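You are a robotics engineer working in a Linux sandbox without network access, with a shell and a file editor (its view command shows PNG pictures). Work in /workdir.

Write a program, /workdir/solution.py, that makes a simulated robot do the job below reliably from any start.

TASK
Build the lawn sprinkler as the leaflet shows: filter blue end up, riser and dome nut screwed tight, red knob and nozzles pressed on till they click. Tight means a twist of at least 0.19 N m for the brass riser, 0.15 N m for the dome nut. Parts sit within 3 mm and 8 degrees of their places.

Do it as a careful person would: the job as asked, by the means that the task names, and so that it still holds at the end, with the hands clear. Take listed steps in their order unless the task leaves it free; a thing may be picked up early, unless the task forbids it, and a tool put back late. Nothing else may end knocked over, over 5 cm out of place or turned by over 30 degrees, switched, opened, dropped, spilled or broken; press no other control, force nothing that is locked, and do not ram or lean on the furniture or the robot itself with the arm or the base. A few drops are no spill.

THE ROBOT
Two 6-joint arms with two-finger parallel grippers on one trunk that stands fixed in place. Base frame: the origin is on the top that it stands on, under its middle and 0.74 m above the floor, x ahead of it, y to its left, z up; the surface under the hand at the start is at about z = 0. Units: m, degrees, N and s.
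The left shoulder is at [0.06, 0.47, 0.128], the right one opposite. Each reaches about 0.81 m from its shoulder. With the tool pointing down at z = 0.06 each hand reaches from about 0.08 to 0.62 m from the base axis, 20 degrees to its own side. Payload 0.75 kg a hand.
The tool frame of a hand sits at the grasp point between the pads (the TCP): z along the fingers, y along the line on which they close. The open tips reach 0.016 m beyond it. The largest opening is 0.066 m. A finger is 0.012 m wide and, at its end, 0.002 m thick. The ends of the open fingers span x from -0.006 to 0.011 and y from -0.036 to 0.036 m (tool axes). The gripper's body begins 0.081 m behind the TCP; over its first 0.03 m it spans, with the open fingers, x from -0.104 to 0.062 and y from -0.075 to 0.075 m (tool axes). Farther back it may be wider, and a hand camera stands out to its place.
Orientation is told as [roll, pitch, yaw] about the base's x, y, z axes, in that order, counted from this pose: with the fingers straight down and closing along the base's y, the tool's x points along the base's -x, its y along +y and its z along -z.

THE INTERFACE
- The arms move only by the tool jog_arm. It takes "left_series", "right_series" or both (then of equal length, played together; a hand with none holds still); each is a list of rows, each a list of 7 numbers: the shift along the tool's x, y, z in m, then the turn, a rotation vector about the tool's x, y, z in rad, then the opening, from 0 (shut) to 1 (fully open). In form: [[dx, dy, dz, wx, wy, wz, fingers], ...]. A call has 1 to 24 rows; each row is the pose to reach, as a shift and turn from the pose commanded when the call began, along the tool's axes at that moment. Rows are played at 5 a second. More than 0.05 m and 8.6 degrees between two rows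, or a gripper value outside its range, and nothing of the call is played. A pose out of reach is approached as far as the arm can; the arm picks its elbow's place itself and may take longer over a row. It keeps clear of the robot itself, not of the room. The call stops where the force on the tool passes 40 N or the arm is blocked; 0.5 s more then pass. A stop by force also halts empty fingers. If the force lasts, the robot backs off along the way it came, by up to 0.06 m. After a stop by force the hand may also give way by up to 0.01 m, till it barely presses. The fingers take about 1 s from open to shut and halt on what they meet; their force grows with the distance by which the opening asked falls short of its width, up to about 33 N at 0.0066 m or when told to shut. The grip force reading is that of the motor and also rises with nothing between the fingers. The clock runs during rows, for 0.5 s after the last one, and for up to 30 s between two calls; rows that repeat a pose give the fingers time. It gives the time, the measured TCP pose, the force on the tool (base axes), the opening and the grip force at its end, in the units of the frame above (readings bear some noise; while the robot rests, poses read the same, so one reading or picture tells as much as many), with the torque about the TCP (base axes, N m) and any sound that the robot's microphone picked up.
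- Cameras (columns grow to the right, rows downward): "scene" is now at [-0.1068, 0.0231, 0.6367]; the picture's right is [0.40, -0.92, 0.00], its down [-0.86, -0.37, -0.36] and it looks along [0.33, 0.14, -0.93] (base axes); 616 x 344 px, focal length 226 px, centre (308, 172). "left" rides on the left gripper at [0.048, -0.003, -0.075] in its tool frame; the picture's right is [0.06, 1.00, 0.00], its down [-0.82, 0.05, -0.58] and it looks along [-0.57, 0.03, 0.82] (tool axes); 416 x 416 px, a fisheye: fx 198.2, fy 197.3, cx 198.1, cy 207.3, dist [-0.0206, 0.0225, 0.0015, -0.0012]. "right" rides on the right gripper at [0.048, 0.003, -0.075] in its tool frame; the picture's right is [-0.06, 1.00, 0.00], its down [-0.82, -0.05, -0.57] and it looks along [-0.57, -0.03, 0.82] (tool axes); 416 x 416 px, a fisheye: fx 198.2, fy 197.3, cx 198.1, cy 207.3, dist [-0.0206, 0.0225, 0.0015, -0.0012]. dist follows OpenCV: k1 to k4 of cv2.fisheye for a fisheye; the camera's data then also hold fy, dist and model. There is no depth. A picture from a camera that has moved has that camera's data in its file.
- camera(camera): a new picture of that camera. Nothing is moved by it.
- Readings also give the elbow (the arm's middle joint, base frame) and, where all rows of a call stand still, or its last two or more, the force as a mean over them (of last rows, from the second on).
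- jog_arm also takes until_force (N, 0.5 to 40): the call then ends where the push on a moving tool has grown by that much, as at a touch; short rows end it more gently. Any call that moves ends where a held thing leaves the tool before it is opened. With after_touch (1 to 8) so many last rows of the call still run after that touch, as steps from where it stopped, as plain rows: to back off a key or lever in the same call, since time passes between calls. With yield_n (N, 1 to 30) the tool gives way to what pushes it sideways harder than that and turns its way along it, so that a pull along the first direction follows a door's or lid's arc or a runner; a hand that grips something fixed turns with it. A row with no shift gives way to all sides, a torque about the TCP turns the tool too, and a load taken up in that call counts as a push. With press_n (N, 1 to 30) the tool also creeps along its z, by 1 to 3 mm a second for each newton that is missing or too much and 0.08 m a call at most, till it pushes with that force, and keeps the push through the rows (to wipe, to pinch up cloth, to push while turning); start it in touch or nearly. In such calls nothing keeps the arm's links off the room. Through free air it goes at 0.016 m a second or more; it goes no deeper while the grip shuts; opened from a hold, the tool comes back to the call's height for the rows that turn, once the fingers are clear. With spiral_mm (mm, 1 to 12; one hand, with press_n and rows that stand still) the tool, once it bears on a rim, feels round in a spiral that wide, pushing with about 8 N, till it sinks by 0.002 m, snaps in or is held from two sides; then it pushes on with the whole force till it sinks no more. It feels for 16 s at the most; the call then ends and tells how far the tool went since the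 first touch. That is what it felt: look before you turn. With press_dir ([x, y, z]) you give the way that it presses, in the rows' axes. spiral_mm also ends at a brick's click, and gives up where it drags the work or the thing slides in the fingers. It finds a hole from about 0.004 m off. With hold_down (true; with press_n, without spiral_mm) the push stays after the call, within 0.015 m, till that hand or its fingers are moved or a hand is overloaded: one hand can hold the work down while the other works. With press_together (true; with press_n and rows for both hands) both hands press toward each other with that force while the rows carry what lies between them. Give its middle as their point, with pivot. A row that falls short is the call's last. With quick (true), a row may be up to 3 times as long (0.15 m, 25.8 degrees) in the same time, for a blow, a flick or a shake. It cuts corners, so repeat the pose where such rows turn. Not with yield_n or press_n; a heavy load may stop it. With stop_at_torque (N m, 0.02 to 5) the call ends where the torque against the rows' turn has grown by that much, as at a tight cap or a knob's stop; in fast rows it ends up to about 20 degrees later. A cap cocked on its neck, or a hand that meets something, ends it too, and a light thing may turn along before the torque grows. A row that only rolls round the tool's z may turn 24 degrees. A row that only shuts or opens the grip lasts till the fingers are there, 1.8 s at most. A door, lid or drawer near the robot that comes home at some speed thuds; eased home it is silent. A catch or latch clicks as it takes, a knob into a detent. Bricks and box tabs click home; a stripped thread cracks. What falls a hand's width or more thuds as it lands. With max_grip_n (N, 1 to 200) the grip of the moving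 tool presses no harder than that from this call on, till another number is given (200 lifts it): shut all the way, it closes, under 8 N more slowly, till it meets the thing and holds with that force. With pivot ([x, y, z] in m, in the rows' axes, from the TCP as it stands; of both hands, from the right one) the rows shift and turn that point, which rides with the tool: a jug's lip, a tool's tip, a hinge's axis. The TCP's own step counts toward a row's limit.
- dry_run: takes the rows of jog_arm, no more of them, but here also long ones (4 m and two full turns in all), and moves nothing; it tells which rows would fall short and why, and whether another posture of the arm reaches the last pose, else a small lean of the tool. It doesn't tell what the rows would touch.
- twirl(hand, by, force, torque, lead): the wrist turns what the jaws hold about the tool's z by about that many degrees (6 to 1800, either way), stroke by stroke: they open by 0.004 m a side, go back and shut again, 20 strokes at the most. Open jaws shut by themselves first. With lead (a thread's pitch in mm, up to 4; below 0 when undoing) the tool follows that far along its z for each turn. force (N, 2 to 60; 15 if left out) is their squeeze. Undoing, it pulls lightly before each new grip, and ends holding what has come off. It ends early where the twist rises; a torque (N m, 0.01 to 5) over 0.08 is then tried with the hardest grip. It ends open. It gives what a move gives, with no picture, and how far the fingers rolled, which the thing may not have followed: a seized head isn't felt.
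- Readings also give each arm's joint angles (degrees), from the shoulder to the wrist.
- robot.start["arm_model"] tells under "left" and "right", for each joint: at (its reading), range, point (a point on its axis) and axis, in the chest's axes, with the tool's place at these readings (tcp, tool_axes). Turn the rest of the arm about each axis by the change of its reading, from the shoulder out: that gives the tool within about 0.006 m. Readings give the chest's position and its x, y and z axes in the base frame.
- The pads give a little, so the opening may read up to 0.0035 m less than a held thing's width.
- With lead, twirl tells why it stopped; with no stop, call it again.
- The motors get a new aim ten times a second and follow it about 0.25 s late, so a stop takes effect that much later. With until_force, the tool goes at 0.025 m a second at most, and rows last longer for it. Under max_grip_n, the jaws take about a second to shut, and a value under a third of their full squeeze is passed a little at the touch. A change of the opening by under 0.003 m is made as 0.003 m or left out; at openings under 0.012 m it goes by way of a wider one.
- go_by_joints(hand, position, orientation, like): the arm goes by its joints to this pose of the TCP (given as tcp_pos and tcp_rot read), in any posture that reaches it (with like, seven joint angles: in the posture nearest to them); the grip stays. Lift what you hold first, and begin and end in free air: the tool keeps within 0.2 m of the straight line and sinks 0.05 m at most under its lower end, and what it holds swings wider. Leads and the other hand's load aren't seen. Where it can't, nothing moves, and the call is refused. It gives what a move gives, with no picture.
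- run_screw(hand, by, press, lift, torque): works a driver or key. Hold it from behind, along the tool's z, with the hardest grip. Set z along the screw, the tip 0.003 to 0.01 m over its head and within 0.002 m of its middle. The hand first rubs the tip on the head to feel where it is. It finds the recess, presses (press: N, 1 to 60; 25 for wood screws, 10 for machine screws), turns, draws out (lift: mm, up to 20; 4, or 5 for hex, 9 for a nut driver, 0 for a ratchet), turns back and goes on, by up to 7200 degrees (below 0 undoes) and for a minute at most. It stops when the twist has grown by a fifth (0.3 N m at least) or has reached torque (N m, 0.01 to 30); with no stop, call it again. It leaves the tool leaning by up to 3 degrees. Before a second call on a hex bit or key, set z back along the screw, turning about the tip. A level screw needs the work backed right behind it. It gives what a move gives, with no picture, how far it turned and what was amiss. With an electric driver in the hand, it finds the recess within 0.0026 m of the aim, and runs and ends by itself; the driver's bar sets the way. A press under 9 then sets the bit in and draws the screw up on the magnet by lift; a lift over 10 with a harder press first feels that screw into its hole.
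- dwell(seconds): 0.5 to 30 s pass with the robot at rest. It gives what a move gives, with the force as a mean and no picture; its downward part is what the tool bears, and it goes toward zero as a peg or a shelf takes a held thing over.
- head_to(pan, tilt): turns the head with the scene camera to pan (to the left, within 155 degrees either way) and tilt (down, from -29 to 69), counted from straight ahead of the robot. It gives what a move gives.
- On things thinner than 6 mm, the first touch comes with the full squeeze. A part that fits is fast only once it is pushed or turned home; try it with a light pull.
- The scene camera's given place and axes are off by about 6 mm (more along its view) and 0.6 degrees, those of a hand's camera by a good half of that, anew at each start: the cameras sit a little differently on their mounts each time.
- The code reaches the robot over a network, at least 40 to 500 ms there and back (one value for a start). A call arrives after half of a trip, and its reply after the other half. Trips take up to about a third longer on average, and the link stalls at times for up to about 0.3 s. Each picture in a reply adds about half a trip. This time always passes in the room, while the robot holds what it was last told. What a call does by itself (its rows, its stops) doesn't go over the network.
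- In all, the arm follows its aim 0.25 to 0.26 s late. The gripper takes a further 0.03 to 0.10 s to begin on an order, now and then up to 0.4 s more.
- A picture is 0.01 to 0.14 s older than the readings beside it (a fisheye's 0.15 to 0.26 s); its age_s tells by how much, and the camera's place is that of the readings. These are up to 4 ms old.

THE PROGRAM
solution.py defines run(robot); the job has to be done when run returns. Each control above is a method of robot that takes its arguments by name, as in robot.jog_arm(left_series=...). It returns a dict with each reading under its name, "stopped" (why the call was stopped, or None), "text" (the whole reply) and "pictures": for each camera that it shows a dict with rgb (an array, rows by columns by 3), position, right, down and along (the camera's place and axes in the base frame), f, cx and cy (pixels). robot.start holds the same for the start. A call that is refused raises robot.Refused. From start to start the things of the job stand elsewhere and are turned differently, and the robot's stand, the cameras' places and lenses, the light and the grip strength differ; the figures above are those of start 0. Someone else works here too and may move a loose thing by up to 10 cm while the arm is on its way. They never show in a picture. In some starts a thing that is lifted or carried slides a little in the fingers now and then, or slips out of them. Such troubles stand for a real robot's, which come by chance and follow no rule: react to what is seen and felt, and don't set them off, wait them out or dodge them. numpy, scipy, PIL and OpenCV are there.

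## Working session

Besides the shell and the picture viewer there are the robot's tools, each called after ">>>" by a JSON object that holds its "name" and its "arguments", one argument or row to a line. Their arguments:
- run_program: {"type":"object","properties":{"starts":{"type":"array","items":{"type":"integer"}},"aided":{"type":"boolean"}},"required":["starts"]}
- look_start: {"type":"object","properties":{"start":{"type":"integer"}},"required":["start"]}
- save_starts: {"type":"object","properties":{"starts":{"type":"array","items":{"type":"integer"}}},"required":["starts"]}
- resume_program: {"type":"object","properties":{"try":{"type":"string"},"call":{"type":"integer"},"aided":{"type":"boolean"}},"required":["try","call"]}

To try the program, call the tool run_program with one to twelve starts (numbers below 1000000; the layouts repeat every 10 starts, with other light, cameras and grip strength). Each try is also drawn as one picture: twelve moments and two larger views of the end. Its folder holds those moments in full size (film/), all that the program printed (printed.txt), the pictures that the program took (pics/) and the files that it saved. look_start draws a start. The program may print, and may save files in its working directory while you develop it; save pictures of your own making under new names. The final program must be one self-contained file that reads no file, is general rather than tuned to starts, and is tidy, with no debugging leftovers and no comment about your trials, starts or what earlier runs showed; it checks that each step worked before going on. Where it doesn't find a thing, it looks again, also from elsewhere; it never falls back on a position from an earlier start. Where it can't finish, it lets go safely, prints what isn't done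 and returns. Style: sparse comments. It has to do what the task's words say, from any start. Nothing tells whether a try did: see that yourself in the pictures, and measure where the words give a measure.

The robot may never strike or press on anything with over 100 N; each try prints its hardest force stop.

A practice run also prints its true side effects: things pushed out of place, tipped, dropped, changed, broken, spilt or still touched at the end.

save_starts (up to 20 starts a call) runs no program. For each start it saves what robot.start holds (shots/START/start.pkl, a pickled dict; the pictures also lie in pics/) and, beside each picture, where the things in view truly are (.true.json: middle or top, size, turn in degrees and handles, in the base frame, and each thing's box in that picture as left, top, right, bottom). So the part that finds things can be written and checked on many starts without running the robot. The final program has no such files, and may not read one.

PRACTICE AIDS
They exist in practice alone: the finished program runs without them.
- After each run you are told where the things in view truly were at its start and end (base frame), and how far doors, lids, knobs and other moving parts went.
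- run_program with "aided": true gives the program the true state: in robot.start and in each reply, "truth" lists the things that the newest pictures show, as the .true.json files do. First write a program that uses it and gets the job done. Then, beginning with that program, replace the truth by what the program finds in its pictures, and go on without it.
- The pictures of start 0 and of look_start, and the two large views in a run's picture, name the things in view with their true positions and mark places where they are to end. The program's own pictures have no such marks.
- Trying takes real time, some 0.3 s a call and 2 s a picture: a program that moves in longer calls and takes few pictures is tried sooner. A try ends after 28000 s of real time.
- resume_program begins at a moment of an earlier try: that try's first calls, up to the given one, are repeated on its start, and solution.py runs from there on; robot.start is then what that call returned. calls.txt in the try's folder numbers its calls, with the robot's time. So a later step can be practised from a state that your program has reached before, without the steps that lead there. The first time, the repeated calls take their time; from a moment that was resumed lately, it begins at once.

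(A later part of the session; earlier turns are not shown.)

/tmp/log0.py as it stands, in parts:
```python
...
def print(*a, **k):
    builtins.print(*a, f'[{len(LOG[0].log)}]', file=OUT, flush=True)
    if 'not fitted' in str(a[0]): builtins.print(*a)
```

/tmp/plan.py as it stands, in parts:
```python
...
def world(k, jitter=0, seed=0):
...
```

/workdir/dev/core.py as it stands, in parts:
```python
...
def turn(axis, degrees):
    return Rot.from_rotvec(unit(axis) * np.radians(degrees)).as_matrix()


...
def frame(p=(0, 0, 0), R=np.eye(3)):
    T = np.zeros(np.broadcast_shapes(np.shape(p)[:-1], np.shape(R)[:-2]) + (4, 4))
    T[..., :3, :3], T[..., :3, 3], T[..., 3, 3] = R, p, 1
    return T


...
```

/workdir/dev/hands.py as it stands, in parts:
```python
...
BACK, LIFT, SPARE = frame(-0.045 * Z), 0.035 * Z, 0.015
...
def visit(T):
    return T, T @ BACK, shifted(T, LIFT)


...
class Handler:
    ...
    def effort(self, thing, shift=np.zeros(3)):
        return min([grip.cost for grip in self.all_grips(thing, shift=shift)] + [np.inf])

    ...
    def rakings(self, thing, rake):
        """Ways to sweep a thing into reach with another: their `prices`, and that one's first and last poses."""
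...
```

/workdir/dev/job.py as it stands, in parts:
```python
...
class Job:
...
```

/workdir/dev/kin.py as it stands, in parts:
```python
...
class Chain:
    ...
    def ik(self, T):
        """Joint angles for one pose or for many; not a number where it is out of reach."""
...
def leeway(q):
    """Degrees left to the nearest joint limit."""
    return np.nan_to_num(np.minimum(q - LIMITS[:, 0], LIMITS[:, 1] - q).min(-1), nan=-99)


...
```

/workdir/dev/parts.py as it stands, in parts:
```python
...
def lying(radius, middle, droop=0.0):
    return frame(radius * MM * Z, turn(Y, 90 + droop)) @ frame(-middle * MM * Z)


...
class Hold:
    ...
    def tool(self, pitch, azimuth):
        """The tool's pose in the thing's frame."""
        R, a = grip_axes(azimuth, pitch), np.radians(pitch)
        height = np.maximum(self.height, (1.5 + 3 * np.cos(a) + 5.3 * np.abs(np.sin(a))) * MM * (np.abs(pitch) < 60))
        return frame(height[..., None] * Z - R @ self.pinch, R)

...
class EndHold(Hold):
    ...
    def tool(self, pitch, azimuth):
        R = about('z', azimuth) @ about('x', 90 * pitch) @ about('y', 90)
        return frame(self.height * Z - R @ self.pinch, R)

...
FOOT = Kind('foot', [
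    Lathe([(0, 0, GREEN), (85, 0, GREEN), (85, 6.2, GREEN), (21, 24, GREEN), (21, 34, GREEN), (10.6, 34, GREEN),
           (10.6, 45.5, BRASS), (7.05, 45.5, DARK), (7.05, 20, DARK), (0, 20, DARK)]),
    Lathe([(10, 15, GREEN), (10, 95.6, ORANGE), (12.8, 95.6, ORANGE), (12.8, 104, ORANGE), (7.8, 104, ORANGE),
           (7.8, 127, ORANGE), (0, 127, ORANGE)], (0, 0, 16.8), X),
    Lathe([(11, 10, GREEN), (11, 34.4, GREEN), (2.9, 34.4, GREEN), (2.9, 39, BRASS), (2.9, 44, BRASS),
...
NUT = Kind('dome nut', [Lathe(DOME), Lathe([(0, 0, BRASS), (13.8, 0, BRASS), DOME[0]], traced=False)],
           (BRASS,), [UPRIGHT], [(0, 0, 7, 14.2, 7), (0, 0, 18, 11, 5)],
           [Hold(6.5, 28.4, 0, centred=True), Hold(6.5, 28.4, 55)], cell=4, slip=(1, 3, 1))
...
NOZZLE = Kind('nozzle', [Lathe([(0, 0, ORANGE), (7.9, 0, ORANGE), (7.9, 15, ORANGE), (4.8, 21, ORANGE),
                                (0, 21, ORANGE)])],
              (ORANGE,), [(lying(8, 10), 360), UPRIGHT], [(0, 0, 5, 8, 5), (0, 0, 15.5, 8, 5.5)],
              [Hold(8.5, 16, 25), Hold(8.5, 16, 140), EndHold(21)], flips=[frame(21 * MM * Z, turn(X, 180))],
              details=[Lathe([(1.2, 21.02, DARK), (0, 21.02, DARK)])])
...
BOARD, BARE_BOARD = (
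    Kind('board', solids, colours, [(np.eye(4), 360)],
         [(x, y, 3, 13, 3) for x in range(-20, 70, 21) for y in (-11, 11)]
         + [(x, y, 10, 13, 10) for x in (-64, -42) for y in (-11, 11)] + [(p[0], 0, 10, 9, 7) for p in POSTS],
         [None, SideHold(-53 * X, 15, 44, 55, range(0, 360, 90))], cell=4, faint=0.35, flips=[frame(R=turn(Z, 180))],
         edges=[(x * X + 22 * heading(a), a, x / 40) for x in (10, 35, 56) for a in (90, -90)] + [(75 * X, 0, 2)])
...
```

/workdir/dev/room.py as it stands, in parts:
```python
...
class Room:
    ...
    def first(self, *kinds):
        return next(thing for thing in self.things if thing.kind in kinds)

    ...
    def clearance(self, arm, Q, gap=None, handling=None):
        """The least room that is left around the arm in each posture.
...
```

```bash
cd /workdir; cmp solution.py dev/final_v8.txt && echo same_v8; ls runs | tail -12; cat dev/plan.py; cat dev/mc8.py
```

```text
same_v8
067_start66
068_start204
068_start206
068_start207
068_start208
068_start209
068_start210
068_start212
068_start213
068_start214
068_start215
068_start216
from tools import *
import sys, time
LAY = pickle.load(open('layouts.pkl', 'rb'))
LEAF = {0: (-0.17, -0.07, 4), 7: (-0.16, -0.07, 4), 8: (-0.24, -0.09, 10)}
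def world(k, jitter=0, seed=0):
    rng = np.random.default_rng(seed); link = FakeLink([(0, 0, {})]); arms = []
    class A(Arm):
        q = None; gap = JAW
        def __init__(s, hand):
            s.hand, s.chain, s.stated, s.link, s.load, s.opening = hand, CH[hand], CH[hand], link, None, 1.0
            s.q = np.array([-25, -25, 75, 0, 100, 0.]); s.mount = frame([0.048, 0, -0.075], np.array([[0, 1, 0], [-0.82, 0, -0.57], [-0.57, 0, 0.82]]).T)
        def follow(s, path, pace=0): s.q = path[-1]
    room = Room([A('left'), A('right')]); T = []
    for t in LAY[k]:
        c, yaw, n = np.array(t['centre']), t['yaw'], t['name']; c0 = c * [1, 1, 0] + np.r_[rng.normal(size=2) * jitter, 0] * ('b' not in n.split()[-1][:1])
        if 'foot' in n: T.insert(0, Thing(FOOT, frame(c * [1, 1, 0] - 0.021 * heading(yaw), turn(Z, yaw))))
        elif 'leaflet' in n: room.leaflet = frame(c * [1, 1, 0], turn(Z, yaw - 90))
        elif 'riser' in n: T.append(Thing(RISER, frame(c0, turn(Z, yaw + 180)) @ lying(12.9, 56.5, 6)))
        elif 'nozzle' in n: T.append(Thing(NOZZLE, frame(c0, turn(Z, yaw + 180)) @ lying(8, 10.5)))
        elif 'filter' in n: T.append(Thing(FILTER, frame(c0, turn(Z, yaw + 180)) @ (lying(6.4, 18) if t['tilt'] else np.eye(4))))
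        elif 'bush' in n: T.append(Thing(BUSH, frame(c0 + 0.014 * Z)))
        else: T.append(Thing({'knob': KNOB, 'rotor': ROTOR, 'nut': NUT, 'board': BOARD}[n.split()[-1]], frame(c0, turn(Z, yaw + 180))))
    if k in LEAF: room.leaflet = place_of(LEAF[k])
    room.things = T
    return link, room
def simulate(k, jitter=0, seed=0):
    link, room = world(k, jitter, seed); job = Job(link, room, None); H = job.hands; out = []; t0 = time.time()
    def go(arm, T):
        try: room.hand_over(arm); room.go(arm, arm.chain.ik(T))
        except Trouble: out.append('NOWAY'); arm.q = arm.chain.ik(T)
    p = job.better_place()
    if p is not None: out.append(f'drag{((p - job.foot.pose[:3, 3])[:2] * 100).round()}'); job.foot.pose = frame(p, job.foot.pose[:3, :3])
    for thing in [t for t in room.things if t.kind in (NUT, NOZZLE)]:
        with room.as_if_built(): ok = H.all_grips(thing)
        if ok: continue
        try: g = H.easiest(thing)
        except Trouble: out.append(f'NOEARLY{(thing.middle[:2] * 100).round(1)}'); continue
        a = g.arm; T = thing.pose @ g.hold.tool(g.pitch, g.azimuth); a.gap = g.hold.width + SPARE; a.opening = 0
        go(a, T @ BACK); a.load, a.held, a.grasp, a.q = thing, g, inv(T) @ thing.pose, a.chain.ik(shifted(T, LIFT)); a.__class__.pose = property(lambda s: s.chain.fk(s.q))
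        def put(arm, pose, axes):
            T = carrying(arm, pose, axes); go(arm, shifted(T, LIFT)); thing.pose = T @ arm.grasp; arm.load = None; arm.q = arm.chain.ik(T @ BACK); out.append(f'early {a.hand[0]}{g.pitch:.0f}({g.cost:.0f})>{(thing.middle[:2] * 100).round()}' + 'up' * thing.upright)
        H.set_down = put
        with room.as_if_built(): H.put_away(a)
    for n, step in enumerate(STEPS):
        loose = [t for t in room.things if t.kind is step.kind and not t.fitted]
        thing = min(loose, key=lambda t: min([grip.cost for grip in H.all_grips(t)] + [99]))
        out.append(thing.kind.name.split()[-1][:3])
        if step.kind is NOZZLE:
            rotor = job.base(step); pose = rotor.pose; best = []
            for spin in range(0, 360, 30):
                room.move(rotor, pose @ frame(R=turn(Z, spin))); best.append(min([g.cost for g in job.fittings(step, thing).values()] + [99]) + 4 * bool(spin))
            room.move(rotor, pose @ frame(R=turn(Z, 30 * np.argmin(best))))
            if np.argmin(best): out.append('spin')
        fit_ = job.fittings(step, thing)
        if not fit_: out.append('NOFIT')
        else:
            for _ in range(4):
                try: g, pose, axes = H.choose(thing, fit_)
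                except Trouble: out.append(f'NOGRIP{(thing.middle[:2] * 100).round(1)}'); break
                a = g.arm; T = thing.pose @ g.hold.tool(g.pitch, g.azimuth); a.gap = g.hold.width + SPARE; a.opening = 0
                go(a, T @ BACK); a.load, a.held, a.grasp, a.q = thing, g, inv(T) @ thing.pose, a.chain.ik(shifted(T, LIFT))
                out.append(f'{a.hand[0].upper()}{g.pitch:.0f}' + f'({g.cost:.0f})' * bool(g.cost > 3))
                if pose is None:
                    f = fit_[a, g.pitch]; T = carrying(a, job.seat(step), grip_axes(f.azimuth, f.pitch)); go(a, job.approach(step, T)[2]); out.append(f'={f.cost / 4:.1f}'); a.load = None; a.q = a.chain.ik(job.approach(step, T)[1]); break
                T = carrying(a, pose, axes); go(a, shifted(T, LIFT)); thing.pose = T @ a.grasp; a.load = None; a.q = a.chain.ik(T @ BACK)
                out.append('>' + ('' if thing.upright else 'ly'))
            else: out.append('LOOP')
        thing.pose, thing.fitted, thing.base = job.seat(step), True, job.base(step); out.append('|')
    print(k, f'{time.time() - t0:.0f}s', ' '.join(out), flush=True)
if __name__ == '__main__':
    for k in map(int, sys.argv[1:]): simulate(k)
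from plan import *
import sys
def trial(k, i, pose):
    link, room = world(k); J = Job(link, room, None); H = J.hands; H.doubt = 0.0
    thing = room.things[i]; thing.pose = pose; out = []; t0 = time.time()
    board, rotor = room.first(BOARD), room.first(ROTOR)
    for t in room.things:
        if t.kind is BUSH: t.base = board
    def pick(t, g): out.append(f'pick {g.arm.hand[0]} {g.pitch:.0f} {g.azimuth:.0f}'); H.last = g
    def set_down(arm, p, axes): out.append(f'set {p[:2, 3].round(2)}'); room.move(H.rk, p)
    H.pick, H.set_down = pick, set_down
    late = thing.kind in (NUT, NOZZLE)
    if late: room.things = [t for t in room.things if t.kind in (FOOT, BOARD, NUT, NOZZLE)]; room.posts = np.vstack([BASES, (*room.things[0].pose[:2, 3], 0.076, 0.155)])
    for rk in [board] if late else [rotor, board]:
        H.rk = rk; home = rk.pose
        costs, sweeps = H.rakings(thing, rk)
        if costs.min(initial=np.inf) == np.inf: out.append('no ' + rk.kind.name); continue
        try:
            a, kk = H.relay(rk, costs.min(0)); out.append(f'{rk.kind.name} rakes {costs[:, a, kk].min():.1f}')
            if rk is board and np.abs(rk.pose - home).max() > 0: H.relay(rk, H.prices(rk, home)); out.append('home')
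        except Trouble as e: out.append('FAIL')
        break
    print(k, thing.kind.name, thing.middle[:2].round(3), *out, round(time.time() - t0), flush=True)
def index(k, kind): return next(i for i, t in enumerate(world(k)[1].things) if t.kind is kind)
if sys.argv[1] == '0':
    trial(5, index(5, NUT), frame([0.673, -0.176, 0])); trial(8, index(8, KNOB), frame([-0.074, -0.31, 0]))
bad = pickle.load(open('/tmp/bad.pkl', 'rb')); n = -1
for k, i, pose, tag in bad:
    link, room = world(k); H = Job(link, room, None).hands; H.doubt = 0.01; thing = room.things[i]
    if thing.kind is ROTOR: continue
    if thing.kind is NOZZLE:
        with room.as_if_built(): hem = H.effort(thing)
        if hem >= H.effort(thing) + 1.5: continue
    n += 1
    if n % 4 == 2 * int(sys.argv[1]): trial(k, i, pose)
```

View /workdir/runs/068_start204/film.png

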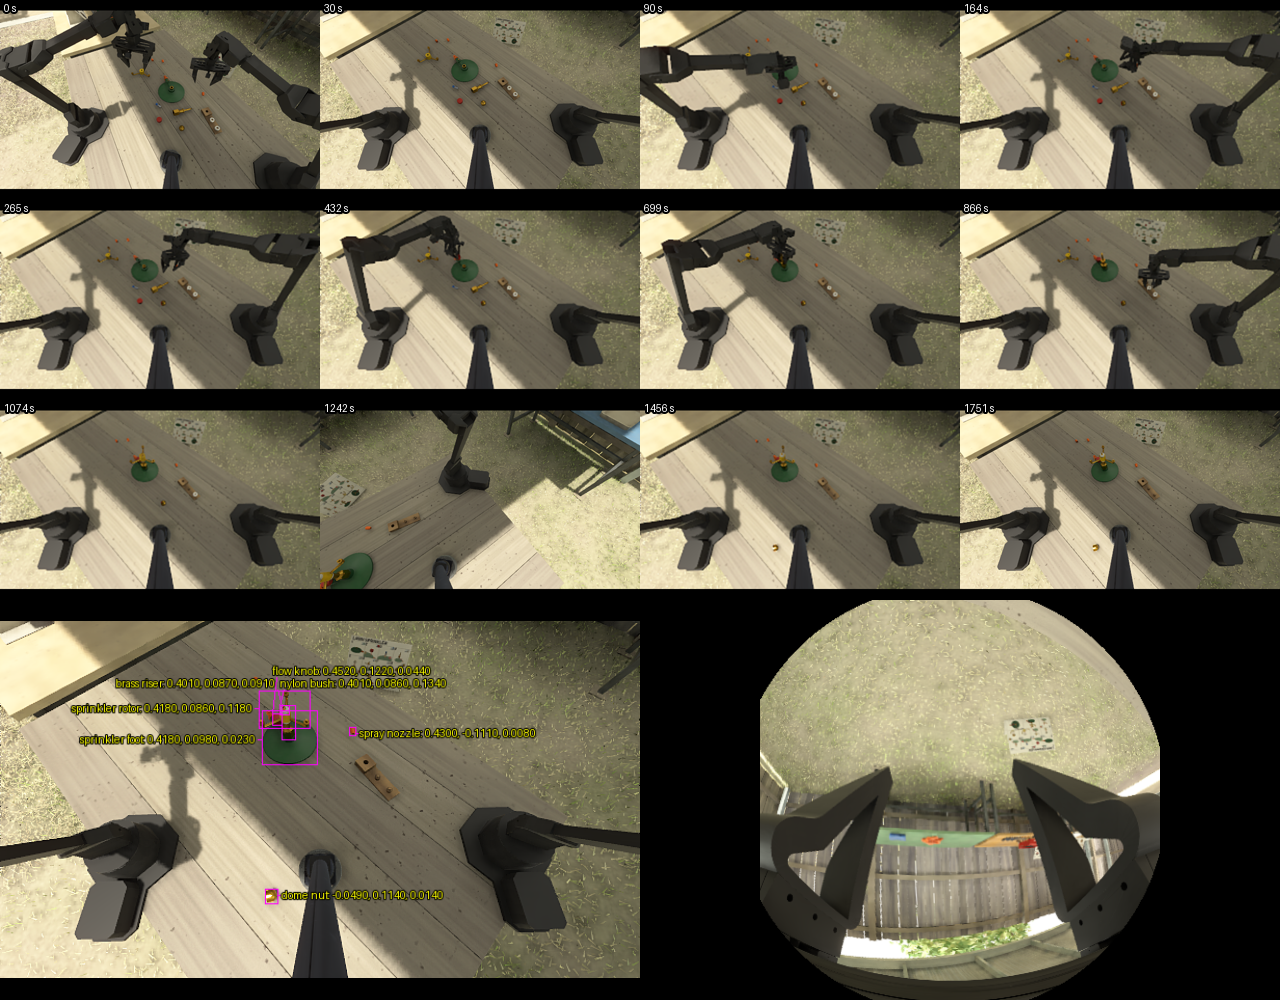

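```bash
cd /workdir/dev; export PYTHONPATH=$PYTHONPATH:.; cat > w11.py <<'EOF'
from plan import *
link, room = world(4); J = Job(link, room, None); H = J.hands; H.doubt = 0.01
nut = next(t for t in room.things if t.kind is NUT)
room.things = [t for t in room.things if t.kind in (FOOT, BOARD, NUT, NOZZLE)]
nut.kind = NUT.fallen; arm = room.arms[0]
for yaw in (12, 192, 102, 282):
    nut.pose = frame([-0.049, 0.114, 0], turn(Z, yaw)) @ lying(13.9, 9.2)
    best = []
    for hold in nut.kind.holds:
        for p in hold.pitches:
            T = nut.pose @ hold.tool(np.full(len(hold.azimuths), p), hold.azimuths)
            Q = arm.chain.ik(np.stack(visit(T))); lw = leeway(Q).min(0)
            lw = np.where(-T[:, 2, 2] > np.cos(np.radians(68)), lw, -999); k = lw.argmax()
            best.append((round(float(lw[k]), 1), p, hold.azimuths[k], Q[0, k].round().tolist(), round(float(room.clearance(arm, Q[0][k:k + 1], hold.width + SPARE, nut)[0]), 3)))
    print(yaw, H.effort(nut), sorted(best, reverse=True)[:2])
nut.pose = frame([-0.049, 0.114, 0], turn(Z, 12)) @ lying(13.9, 9.2)
for d in (0.02, 0.04, 0.06, 0.09): print(d, H.effort(nut, d * X))
room.first(BOARD).kind = BARE_BOARD
costs, sweeps = H.rakings(nut, room.first(BARE_BOARD)); print(costs.shape, costs.min(initial=np.inf))
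EOF
timeout 200 python3 w11.py; grep -n "def leeway" -B3 -A8 kin.py; grep -n "LIMITS\|RANGE" kin.py | head; grep -n "BASES" room.py | head -4
```

```text
12 inf [(-1.9, np.float64(25.0), np.float64(340.0), [76.0, 25.0, 132.0, 87.0, 66.0, 2.0], -0.238), (-2.4, np.float64(-25.0), np.float64(170.0), [76.0, 25.0, 130.0, 81.0, 67.0, -163.0], -0.029)]
192 inf [(-5.8, np.float64(-140.0), np.float64(130.0), [80.0, 38.0, 101.0, 51.0, 90.0, 91.0], -0.095), (-6.2, np.float64(140.0), np.float64(310.0), [80.0, 38.0, 100.0, 52.0, 90.0, -88.0], -0.079)]
102 inf [(-3.1, np.float64(1.0), np.float64(60.0), [77.0, 24.0, 127.0, 73.0, 65.0, 33.0], -0.171), (-3.4, np.float64(90.0), np.float64(60.0), [77.0, 24.0, 126.0, 73.0, 65.0, 124.0], -0.051)]
282 inf [(-3.1, np.float64(-1.0), np.float64(300.0), [77.0, 24.0, 126.0, 73.0, 65.0, 34.0], -0.171), (-3.3, np.float64(-90.0), np.float64(120.0), [77.0, 23.0, 127.0, 74.0, 65.0, 123.0], -0.051)]
0.02 inf
0.04 6.938173463096448
0.06 3.0291229105054978
0.09 2.265997704644366
(134, 2, 68) inf
69-        return q
70-
71-
72:def leeway(q):
73-    """Degrees left to the nearest joint limit."""
74-    return np.nan_to_num(np.minimum(q - LIMITS[:, 0], LIMITS[:, 1] - q).min(-1), nan=-99)
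75-
76-
77-def read_pose(reading, hand):
78-    return frame(reading[hand + '_tcp_pos'],
79-                 Rot.from_euler('xyz', reading[hand + '_tcp_rot'], degrees=True).as_matrix() @ DOWN)
80-
5:LIMITS = np.array([[-62, 74], [-98, 66], [24, 168], [-124, 124], [16, 119], [-166, 166]], float)
68:            q = np.clip(q + np.r_[np.clip(np.degrees(step), -15, 15), 0, 0, 0], *(LIMITS + [3, -3]).T)
74:    return np.nan_to_num(np.minimum(q - LIMITS[:, 0], LIMITS[:, 1] - q).min(-1), nan=-99)
16:BASES = np.array([(0, 0, 0.055, 0.05)] + [(x, y, r, top) for y in (-0.47, 0.47) for x, r, top in (
72:        self.arms, self.things, self.leaflet, self.posts = arms, [], None, BASES
89:        self.posts = np.vstack([BASES, (x, y, 0.076, 0.155), (x, y, 0.016, 0.165)])
93:            self.posts = BASES
```

```bash
cd /workdir/dev; cat room.py | sed -n 1,190p
```

```text
# ---------------------------------------------------------------- keeping clear

# Balls (x, y, z, radius) that fill a finger, the hand, the upper arm and the forearm.
FINGER = np.array([(-0.5, 1.5, 12.5, 3), (5.5, 1.5, 12.5, 3), (-2.5, 4, 4, 4), (7, 4, 4, 4), (-6, 8, -8, 6),
                   (8, 8, -8, 6), (-10, 13, -25, 11), (11, 13, -25, 11), (-15, 17, -48, 17), (15, 17, -48, 17),
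                   (-12, 14, -70, 16), (12, 14, -70, 16)]) * MM
HAND = np.array([(x, y, -95, 20) for x in (-14, 14) for y in (-58, -29, 0, 29, 58)]
                + [(48, 0, -81, 18), (-50, 0, -112, 25), (-82, 0, -108, 30), (0, 0, -128, 39), (0, 0, -165, 36),
                   (0, 0, -200, 39)]) * MM
UPPER = np.array([(0, 0, 80, 30), (0, 0, 130, 24), (0, 0, 170, 24), (0, 0, 210, 24), (5, 0, 250, 28),
                  (20, 0, 295, 38), (60, 0, 300, 38)]) * MM
FORE = np.array([(0, 0, z, r + 3) for z, r in ((45, 32), (90, 22), (130, 22), (170, 26), (210, 30), (255, 32))]) * MM
# Upright cylinders (x, y, radius, top): the mast's foot and the arms' bases.
BASES = np.array([(0, 0, 0.055, 0.05)] + [(x, y, r, top) for y in (-0.47, 0.47) for x, r, top in (
    (0.06, 0.113, 0.085), (0.06, 0.06, 0.17), (-0.06, 0.09, 0.055))])


class Thing:
    def __init__(self, kind, pose, base=None):
        self.kind, self.pose, self.base = kind, pose, base
        self.handled, self.fitted, self.home = False, False, None

    @property
    def middle(self):
        return apply(self.pose, self.kind.middle)

    @property
    def upright(self):
        return bool(self.pose[2, 2] > 0.9)

    def part_of(self, other):
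        return self is other or (self.base is not None and self.base.part_of(other))

    def posts(self):
        """Upright cylinders that cover it."""
        bulk, c = self.kind.bulk, abs(self.pose[2, 2])
        p, s = apply(self.pose, bulk[:, :3]), np.sqrt(max(0.0, 1 - c * c))
        radius, half = bulk[:, 3], bulk[:, 4]
        return np.column_stack([p[:, :2], np.hypot(radius, half * s), p[:, 2] + half * c + radius * s])


def body(arm, Q, gap, loaded=True):
    """Centres of the arm's balls for each posture, and their radii; the upper arm's come last."""
    jaw = FINGER + [0, gap / 2, 0, 0]
    hand = [jaw, jaw * [1, -1, 1, 1], HAND]
    if loaded and arm.load:
        bulk = arm.load.kind.bulk
        hand.append(np.column_stack([apply(arm.grasp, bulk[:, :3]), np.hypot(bulk[:, 3], bulk[:, 4])]))
    points, R = arm.chain.links(np.atleast_2d(Q))
    groups = [(np.vstack(hand) + [0, 0, TOOL, 0], 5), (FORE, 2), (UPPER, 1)]
    return (np.concatenate([points[j][:, None] + b[:, :3] @ np.swapaxes(R[j], 1, 2) for b, j in groups], 1),
            np.concatenate([b[:, 3] for b, _ in groups]))


def corner(a, b):
    return np.hypot(np.maximum(a, 0), np.maximum(b, 0)) + np.minimum(np.maximum(a, b), 0)


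def from_posts(P, posts):
    across = np.hypot(P[..., :1] - posts[:, 0], P[..., 1:2] - posts[:, 1]) - posts[:, 2]
    return corner(across, P[..., 2:] - posts[:, 3]).min(-1)


def from_balls(P, centres, radii):
    return (np.linalg.norm(P[..., None, :] - centres, axis=-1) - radii).min(-1)


class Room:
    def __init__(self, arms):
        self.arms, self.things, self.leaflet, self.posts = arms, [], None, BASES
        self.random = np.random.default_rng(0)

    def first(self, *kinds):
        return next(thing for thing in self.things if thing.kind in kinds)

    def move(self, thing, pose):
        """Notes a new pose of a thing and of all that it carries."""
        for other in self.things:
            if other.base is thing:
                self.move(other, pose @ inv(thing.pose) @ other.pose)
        thing.pose = pose

    @contextmanager
    def as_if_built(self):
        """Counts the space that the finished sprinkler will fill as taken."""
        x, y = self.things[0].pose[:2, 3]
        self.posts = np.vstack([BASES, (x, y, 0.076, 0.155), (x, y, 0.016, 0.165)])
        try:
            yield
        finally:
            self.posts = BASES

    def ground(self, P):
        """Height of the table, or of the foot's cone, under points."""
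        r = np.linalg.norm(P[..., :2] - self.things[0].pose[:2, 3], axis=-1)
        return np.interp(r, [0.021, 0.085, 0.0851], [0.024, 0.0062, 0])

    def slope(self, thing, pose):
        """The turn of the ground under a loose thing."""
        out = (apply(pose, thing.kind.middle) - self.things[0].pose[:3, 3]) * [1, 1, 0]
        on_cone = thing.handled and not thing.base and np.linalg.norm(out) < 0.085
        return turn(np.cross(Z, out), 15.5 * on_cone)

    def distance(self, P, without=()):
        """From points to the nearest thing on the table, the leaflet or the robot's stand."""
        d = np.minimum.reduce([from_posts(P, self.posts), np.hypot(P[..., 0] + 0.28 * P[..., 2], P[..., 1]) - 0.03,
                               self.from_leaflet(P), np.maximum(0.76 - np.abs(P[..., 1]), P[..., 2] - 0.25)])
        for thing in self.things:
            if thing not in without and not any(thing.part_of(arm.load) for arm in self.arms):
                posts = thing.posts()
                low, high = (posts[:, :2] - posts[:, 2:3]).min(0), (posts[:, :2] + posts[:, 2:3]).max(0)
                near = np.all((P > np.r_[low - 0.09, -1]) & (P < np.r_[high, posts[:, 3].max()] + 0.09), -1)
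                d[near] = np.minimum(d[near], from_posts(P[near], posts))
        return d

    def from_leaflet(self, P):
        if self.leaflet is None:
            return np.ones(P.shape[:-1])
        p = apply(inv(self.leaflet), P)
        faces = [(p[..., ::2] - a) @ unit([b[1] - a[1], a[0] - b[0]]) for a, b in zip(EASEL, EASEL[1:])]
        return corner(np.maximum.reduce(faces + [p[..., 2] - EASEL[1, 1]]), np.abs(p[..., 1]) - EASEL_HALF) - 0.0025

    def clearance(self, arm, Q, gap=None, handling=None):
        """The least room that is left around the arm in each posture.

        With `handling`, that thing is no obstacle, nor is the other arm, which will make way."""
        P, r = body(arm, Q, max(arm.opening * JAW, arm.gap) if gap is None else gap, not handling)
        n = len(UPPER)
        above = P[..., 2] - self.ground(P)
        d = np.minimum(self.distance(P, [handling]), above + 0.003 + 5 * np.minimum(above - r, 0))
        d[:, -n:] = self.from_leaflet(P[:, -n:])
        if not handling:
            other = self.arms[arm is self.arms[0]]
            centres, radii = body(other, other.q, JAW)
            d = np.minimum(d, from_balls(P, centres[0], radii + 0.02))
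        hand = slice(0, -n - len(FORE))
        d[:, hand] = np.minimum(d[:, hand], from_balls(P[:, hand], P[:, None, -n:], r[-n:] + 0.005))
        return (d - r).min(1)

    def route(self, arm, goal, margin=0.025):
        """A clear path to a posture, as low and as short as may be."""
        if leeway(goal) < -2.5:
            raise Trouble(f'the {arm.hand} arm cannot reach')
        start = arm.q
        ends = self.clearance(arm, [start, goal])

        def raised(q, t):
            return q + t * np.r_[0, min(q[1], -15) - q[1], 65 - q[2], 0, 0, 0]

        def straight(rise):
            """Keeps a load near the line from start to goal, whatever the wrist has to do."""
            tips = np.linspace(*arm.chain.fk([start, goal])[:, :3, 3], 12) + rise * Z
            return [start, *map(arm.chain.steer, np.linspace(start, goal, 12), tips), goal]

        def tried(corners, margin):
            path = np.vstack([np.linspace(a, b, int(np.abs(b - a).max() / 2.5) + 2)
                              for a, b in zip(corners, corners[1:])])
            poses, needed = arm.chain.fk(path), margin
            for room, end in zip(ends, poses[[0, -1]]):
                away = np.linalg.norm(difference(poses, end) * np.repeat([1, 0.05], 3), axis=1)
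                needed = np.minimum(needed, room - 0.003 + 0.15 * away)
            for part in (slice(2, None, 5), slice(None)):
                if len(path[part]) and (self.clearance(arm, path[part]) < needed[part]).any():
                    return None
            return path

        plans = [straight(rise) for rise in (0, 0.02, 0.04, 0.07, 0.1, 0.14, 0.2) if arm.load] + [[start, goal]]
        plans += [[start, raised(start, t), raised(goal, t), goal] for t in (0.08, 0.16, 0.3, 0.5, 0.75, 1)]
        for k in range(400):
            noise = self.random.normal(size=(2, 6)) * [1, 1, 1, 2, 2, 3] * (2 + k / 15)
            plans.append([start] + [np.clip(raised(q, self.random.uniform()) + e, *LIMITS.T)
                                    for q, e in zip((start, goal), noise)] + [goal])
        for corners in plans:
            path = tried(corners, margin)
            if path is not None:
                return path
        raise Trouble(f'no clear way for the {arm.hand} arm')

    def go(self, arm, goal, margin=0.025):
        arm.follow(self.route(arm, goal, margin))

    def viewpoints(self, arm, point, span, lean, floor, offset=-0.15):
        """Clear postures in which the hand's camera sees a point, with the hand at least `floor` up."""
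        n, rng = 3000, self.random
        R = (Rot.from_rotvec(heading(rng.uniform(0, 360, n)).T * rng.uniform(0, lean, (n, 1))).as_matrix()
             @ about('z', rng.uniform(0, 360, n)) @ DOWN)
        ahead = unit(rng.normal([offset, 0, 1], [0.06, 0.08, 0], (n, 3))) * rng.uniform(*span, (n, 1))
        Q = arm.chain.ik(frame(point - (R @ (arm.mount[:3, 3] + ahead)[..., None])[..., 0], R))
```

View /workdir/runs/068_start216/film.png

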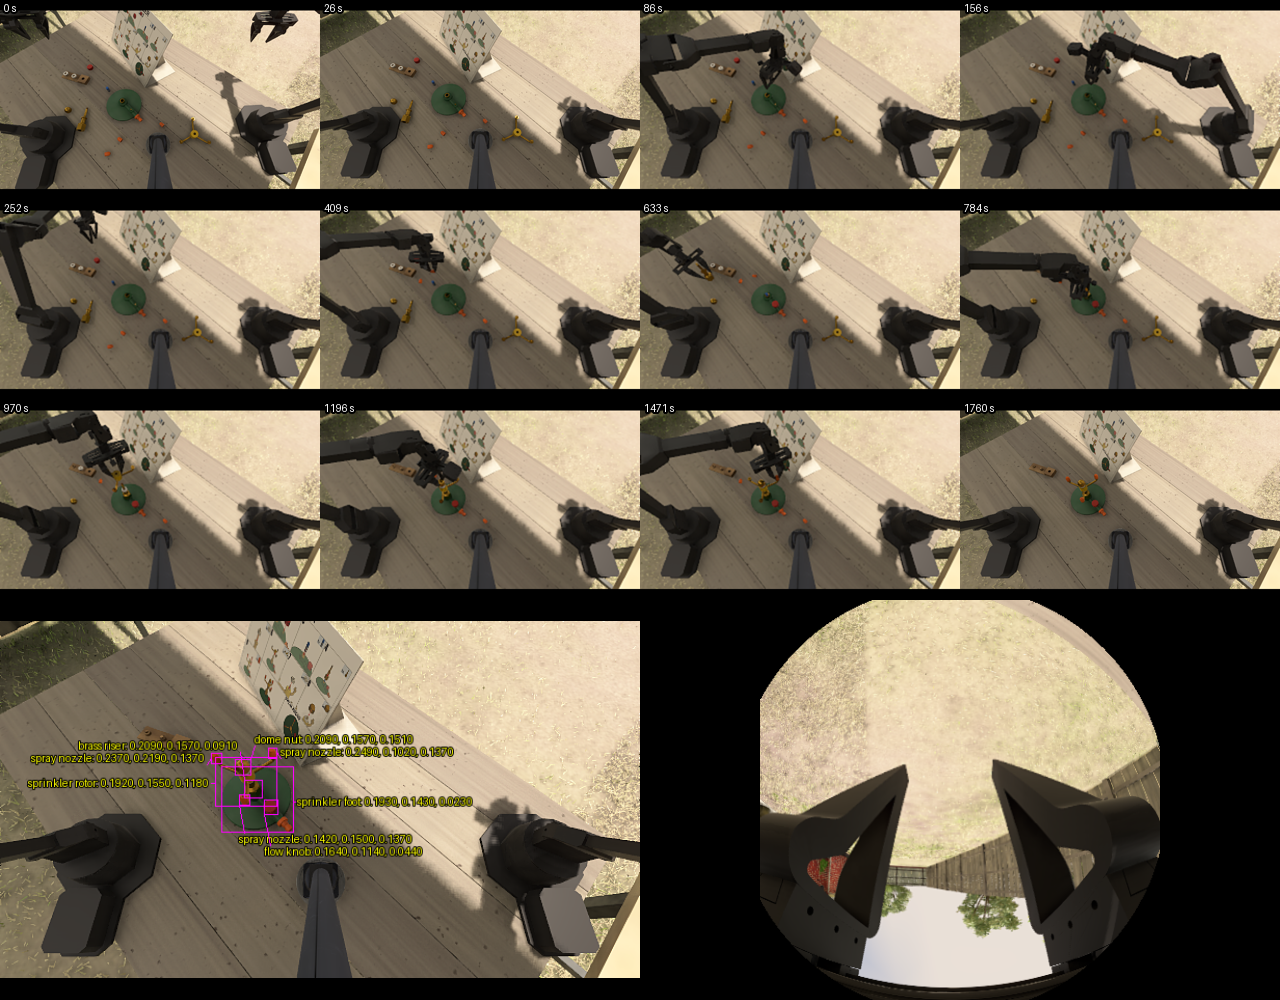

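```bash
cd /workdir; cmp solution.py runs/068_start216/solution.py && echo "same as the file that was run"; grep -nE "debug|note\(|truth|snapshot|show\(|open\(|pickle" solution.py; grep -n "^import\|^from" solution.py; tail -n 18 solution.py; grep -c "left the tool" runs/068_start*/printed.txt
```

```text
same as the file that was run
6:from collections import namedtuple
7:from contextlib import contextmanager, suppress
8:from copy import copy
9:from functools import cached_property, partial
10:from itertools import product
12:import cv2
13:import numpy as np
14:from scipy.optimize import least_squares
15:from scipy.spatial import ConvexHull
16:from scipy.spatial.transform import Rotation as Rot
        except (Trouble, ValueError) as trouble:
            print(trouble)
    return False


def run(robot):
    link = Link(robot)
    room = Room([Arm(link, hand) for hand in ('left', 'right')])
    scout, left = Scout(link, room), list(STEPS)
    if surveyed(scout):
        job = Job(link, room, scout)
        try:
            job.prepare()
            while left and job.do(left[0]):
                left.pop(0)
        finally:
            job.leave()
    print('not fitted: ' + ', '.join(step.kind.name for step in left) if left else 'the sprinkler is built')
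runs/068_start204/printed.txt:1
runs/068_start206/printed.txt:1
runs/068_start207/printed.txt:0
runs/068_start208/printed.txt:1
runs/068_start209/printed.txt:0
runs/068_start210/printed.txt:0
runs/068_start212/printed.txt:0
runs/068_start213/printed.txt:3
runs/068_start214/printed.txt:0
runs/068_start215/printed.txt:2
runs/068_start216/printed.txt:2
```

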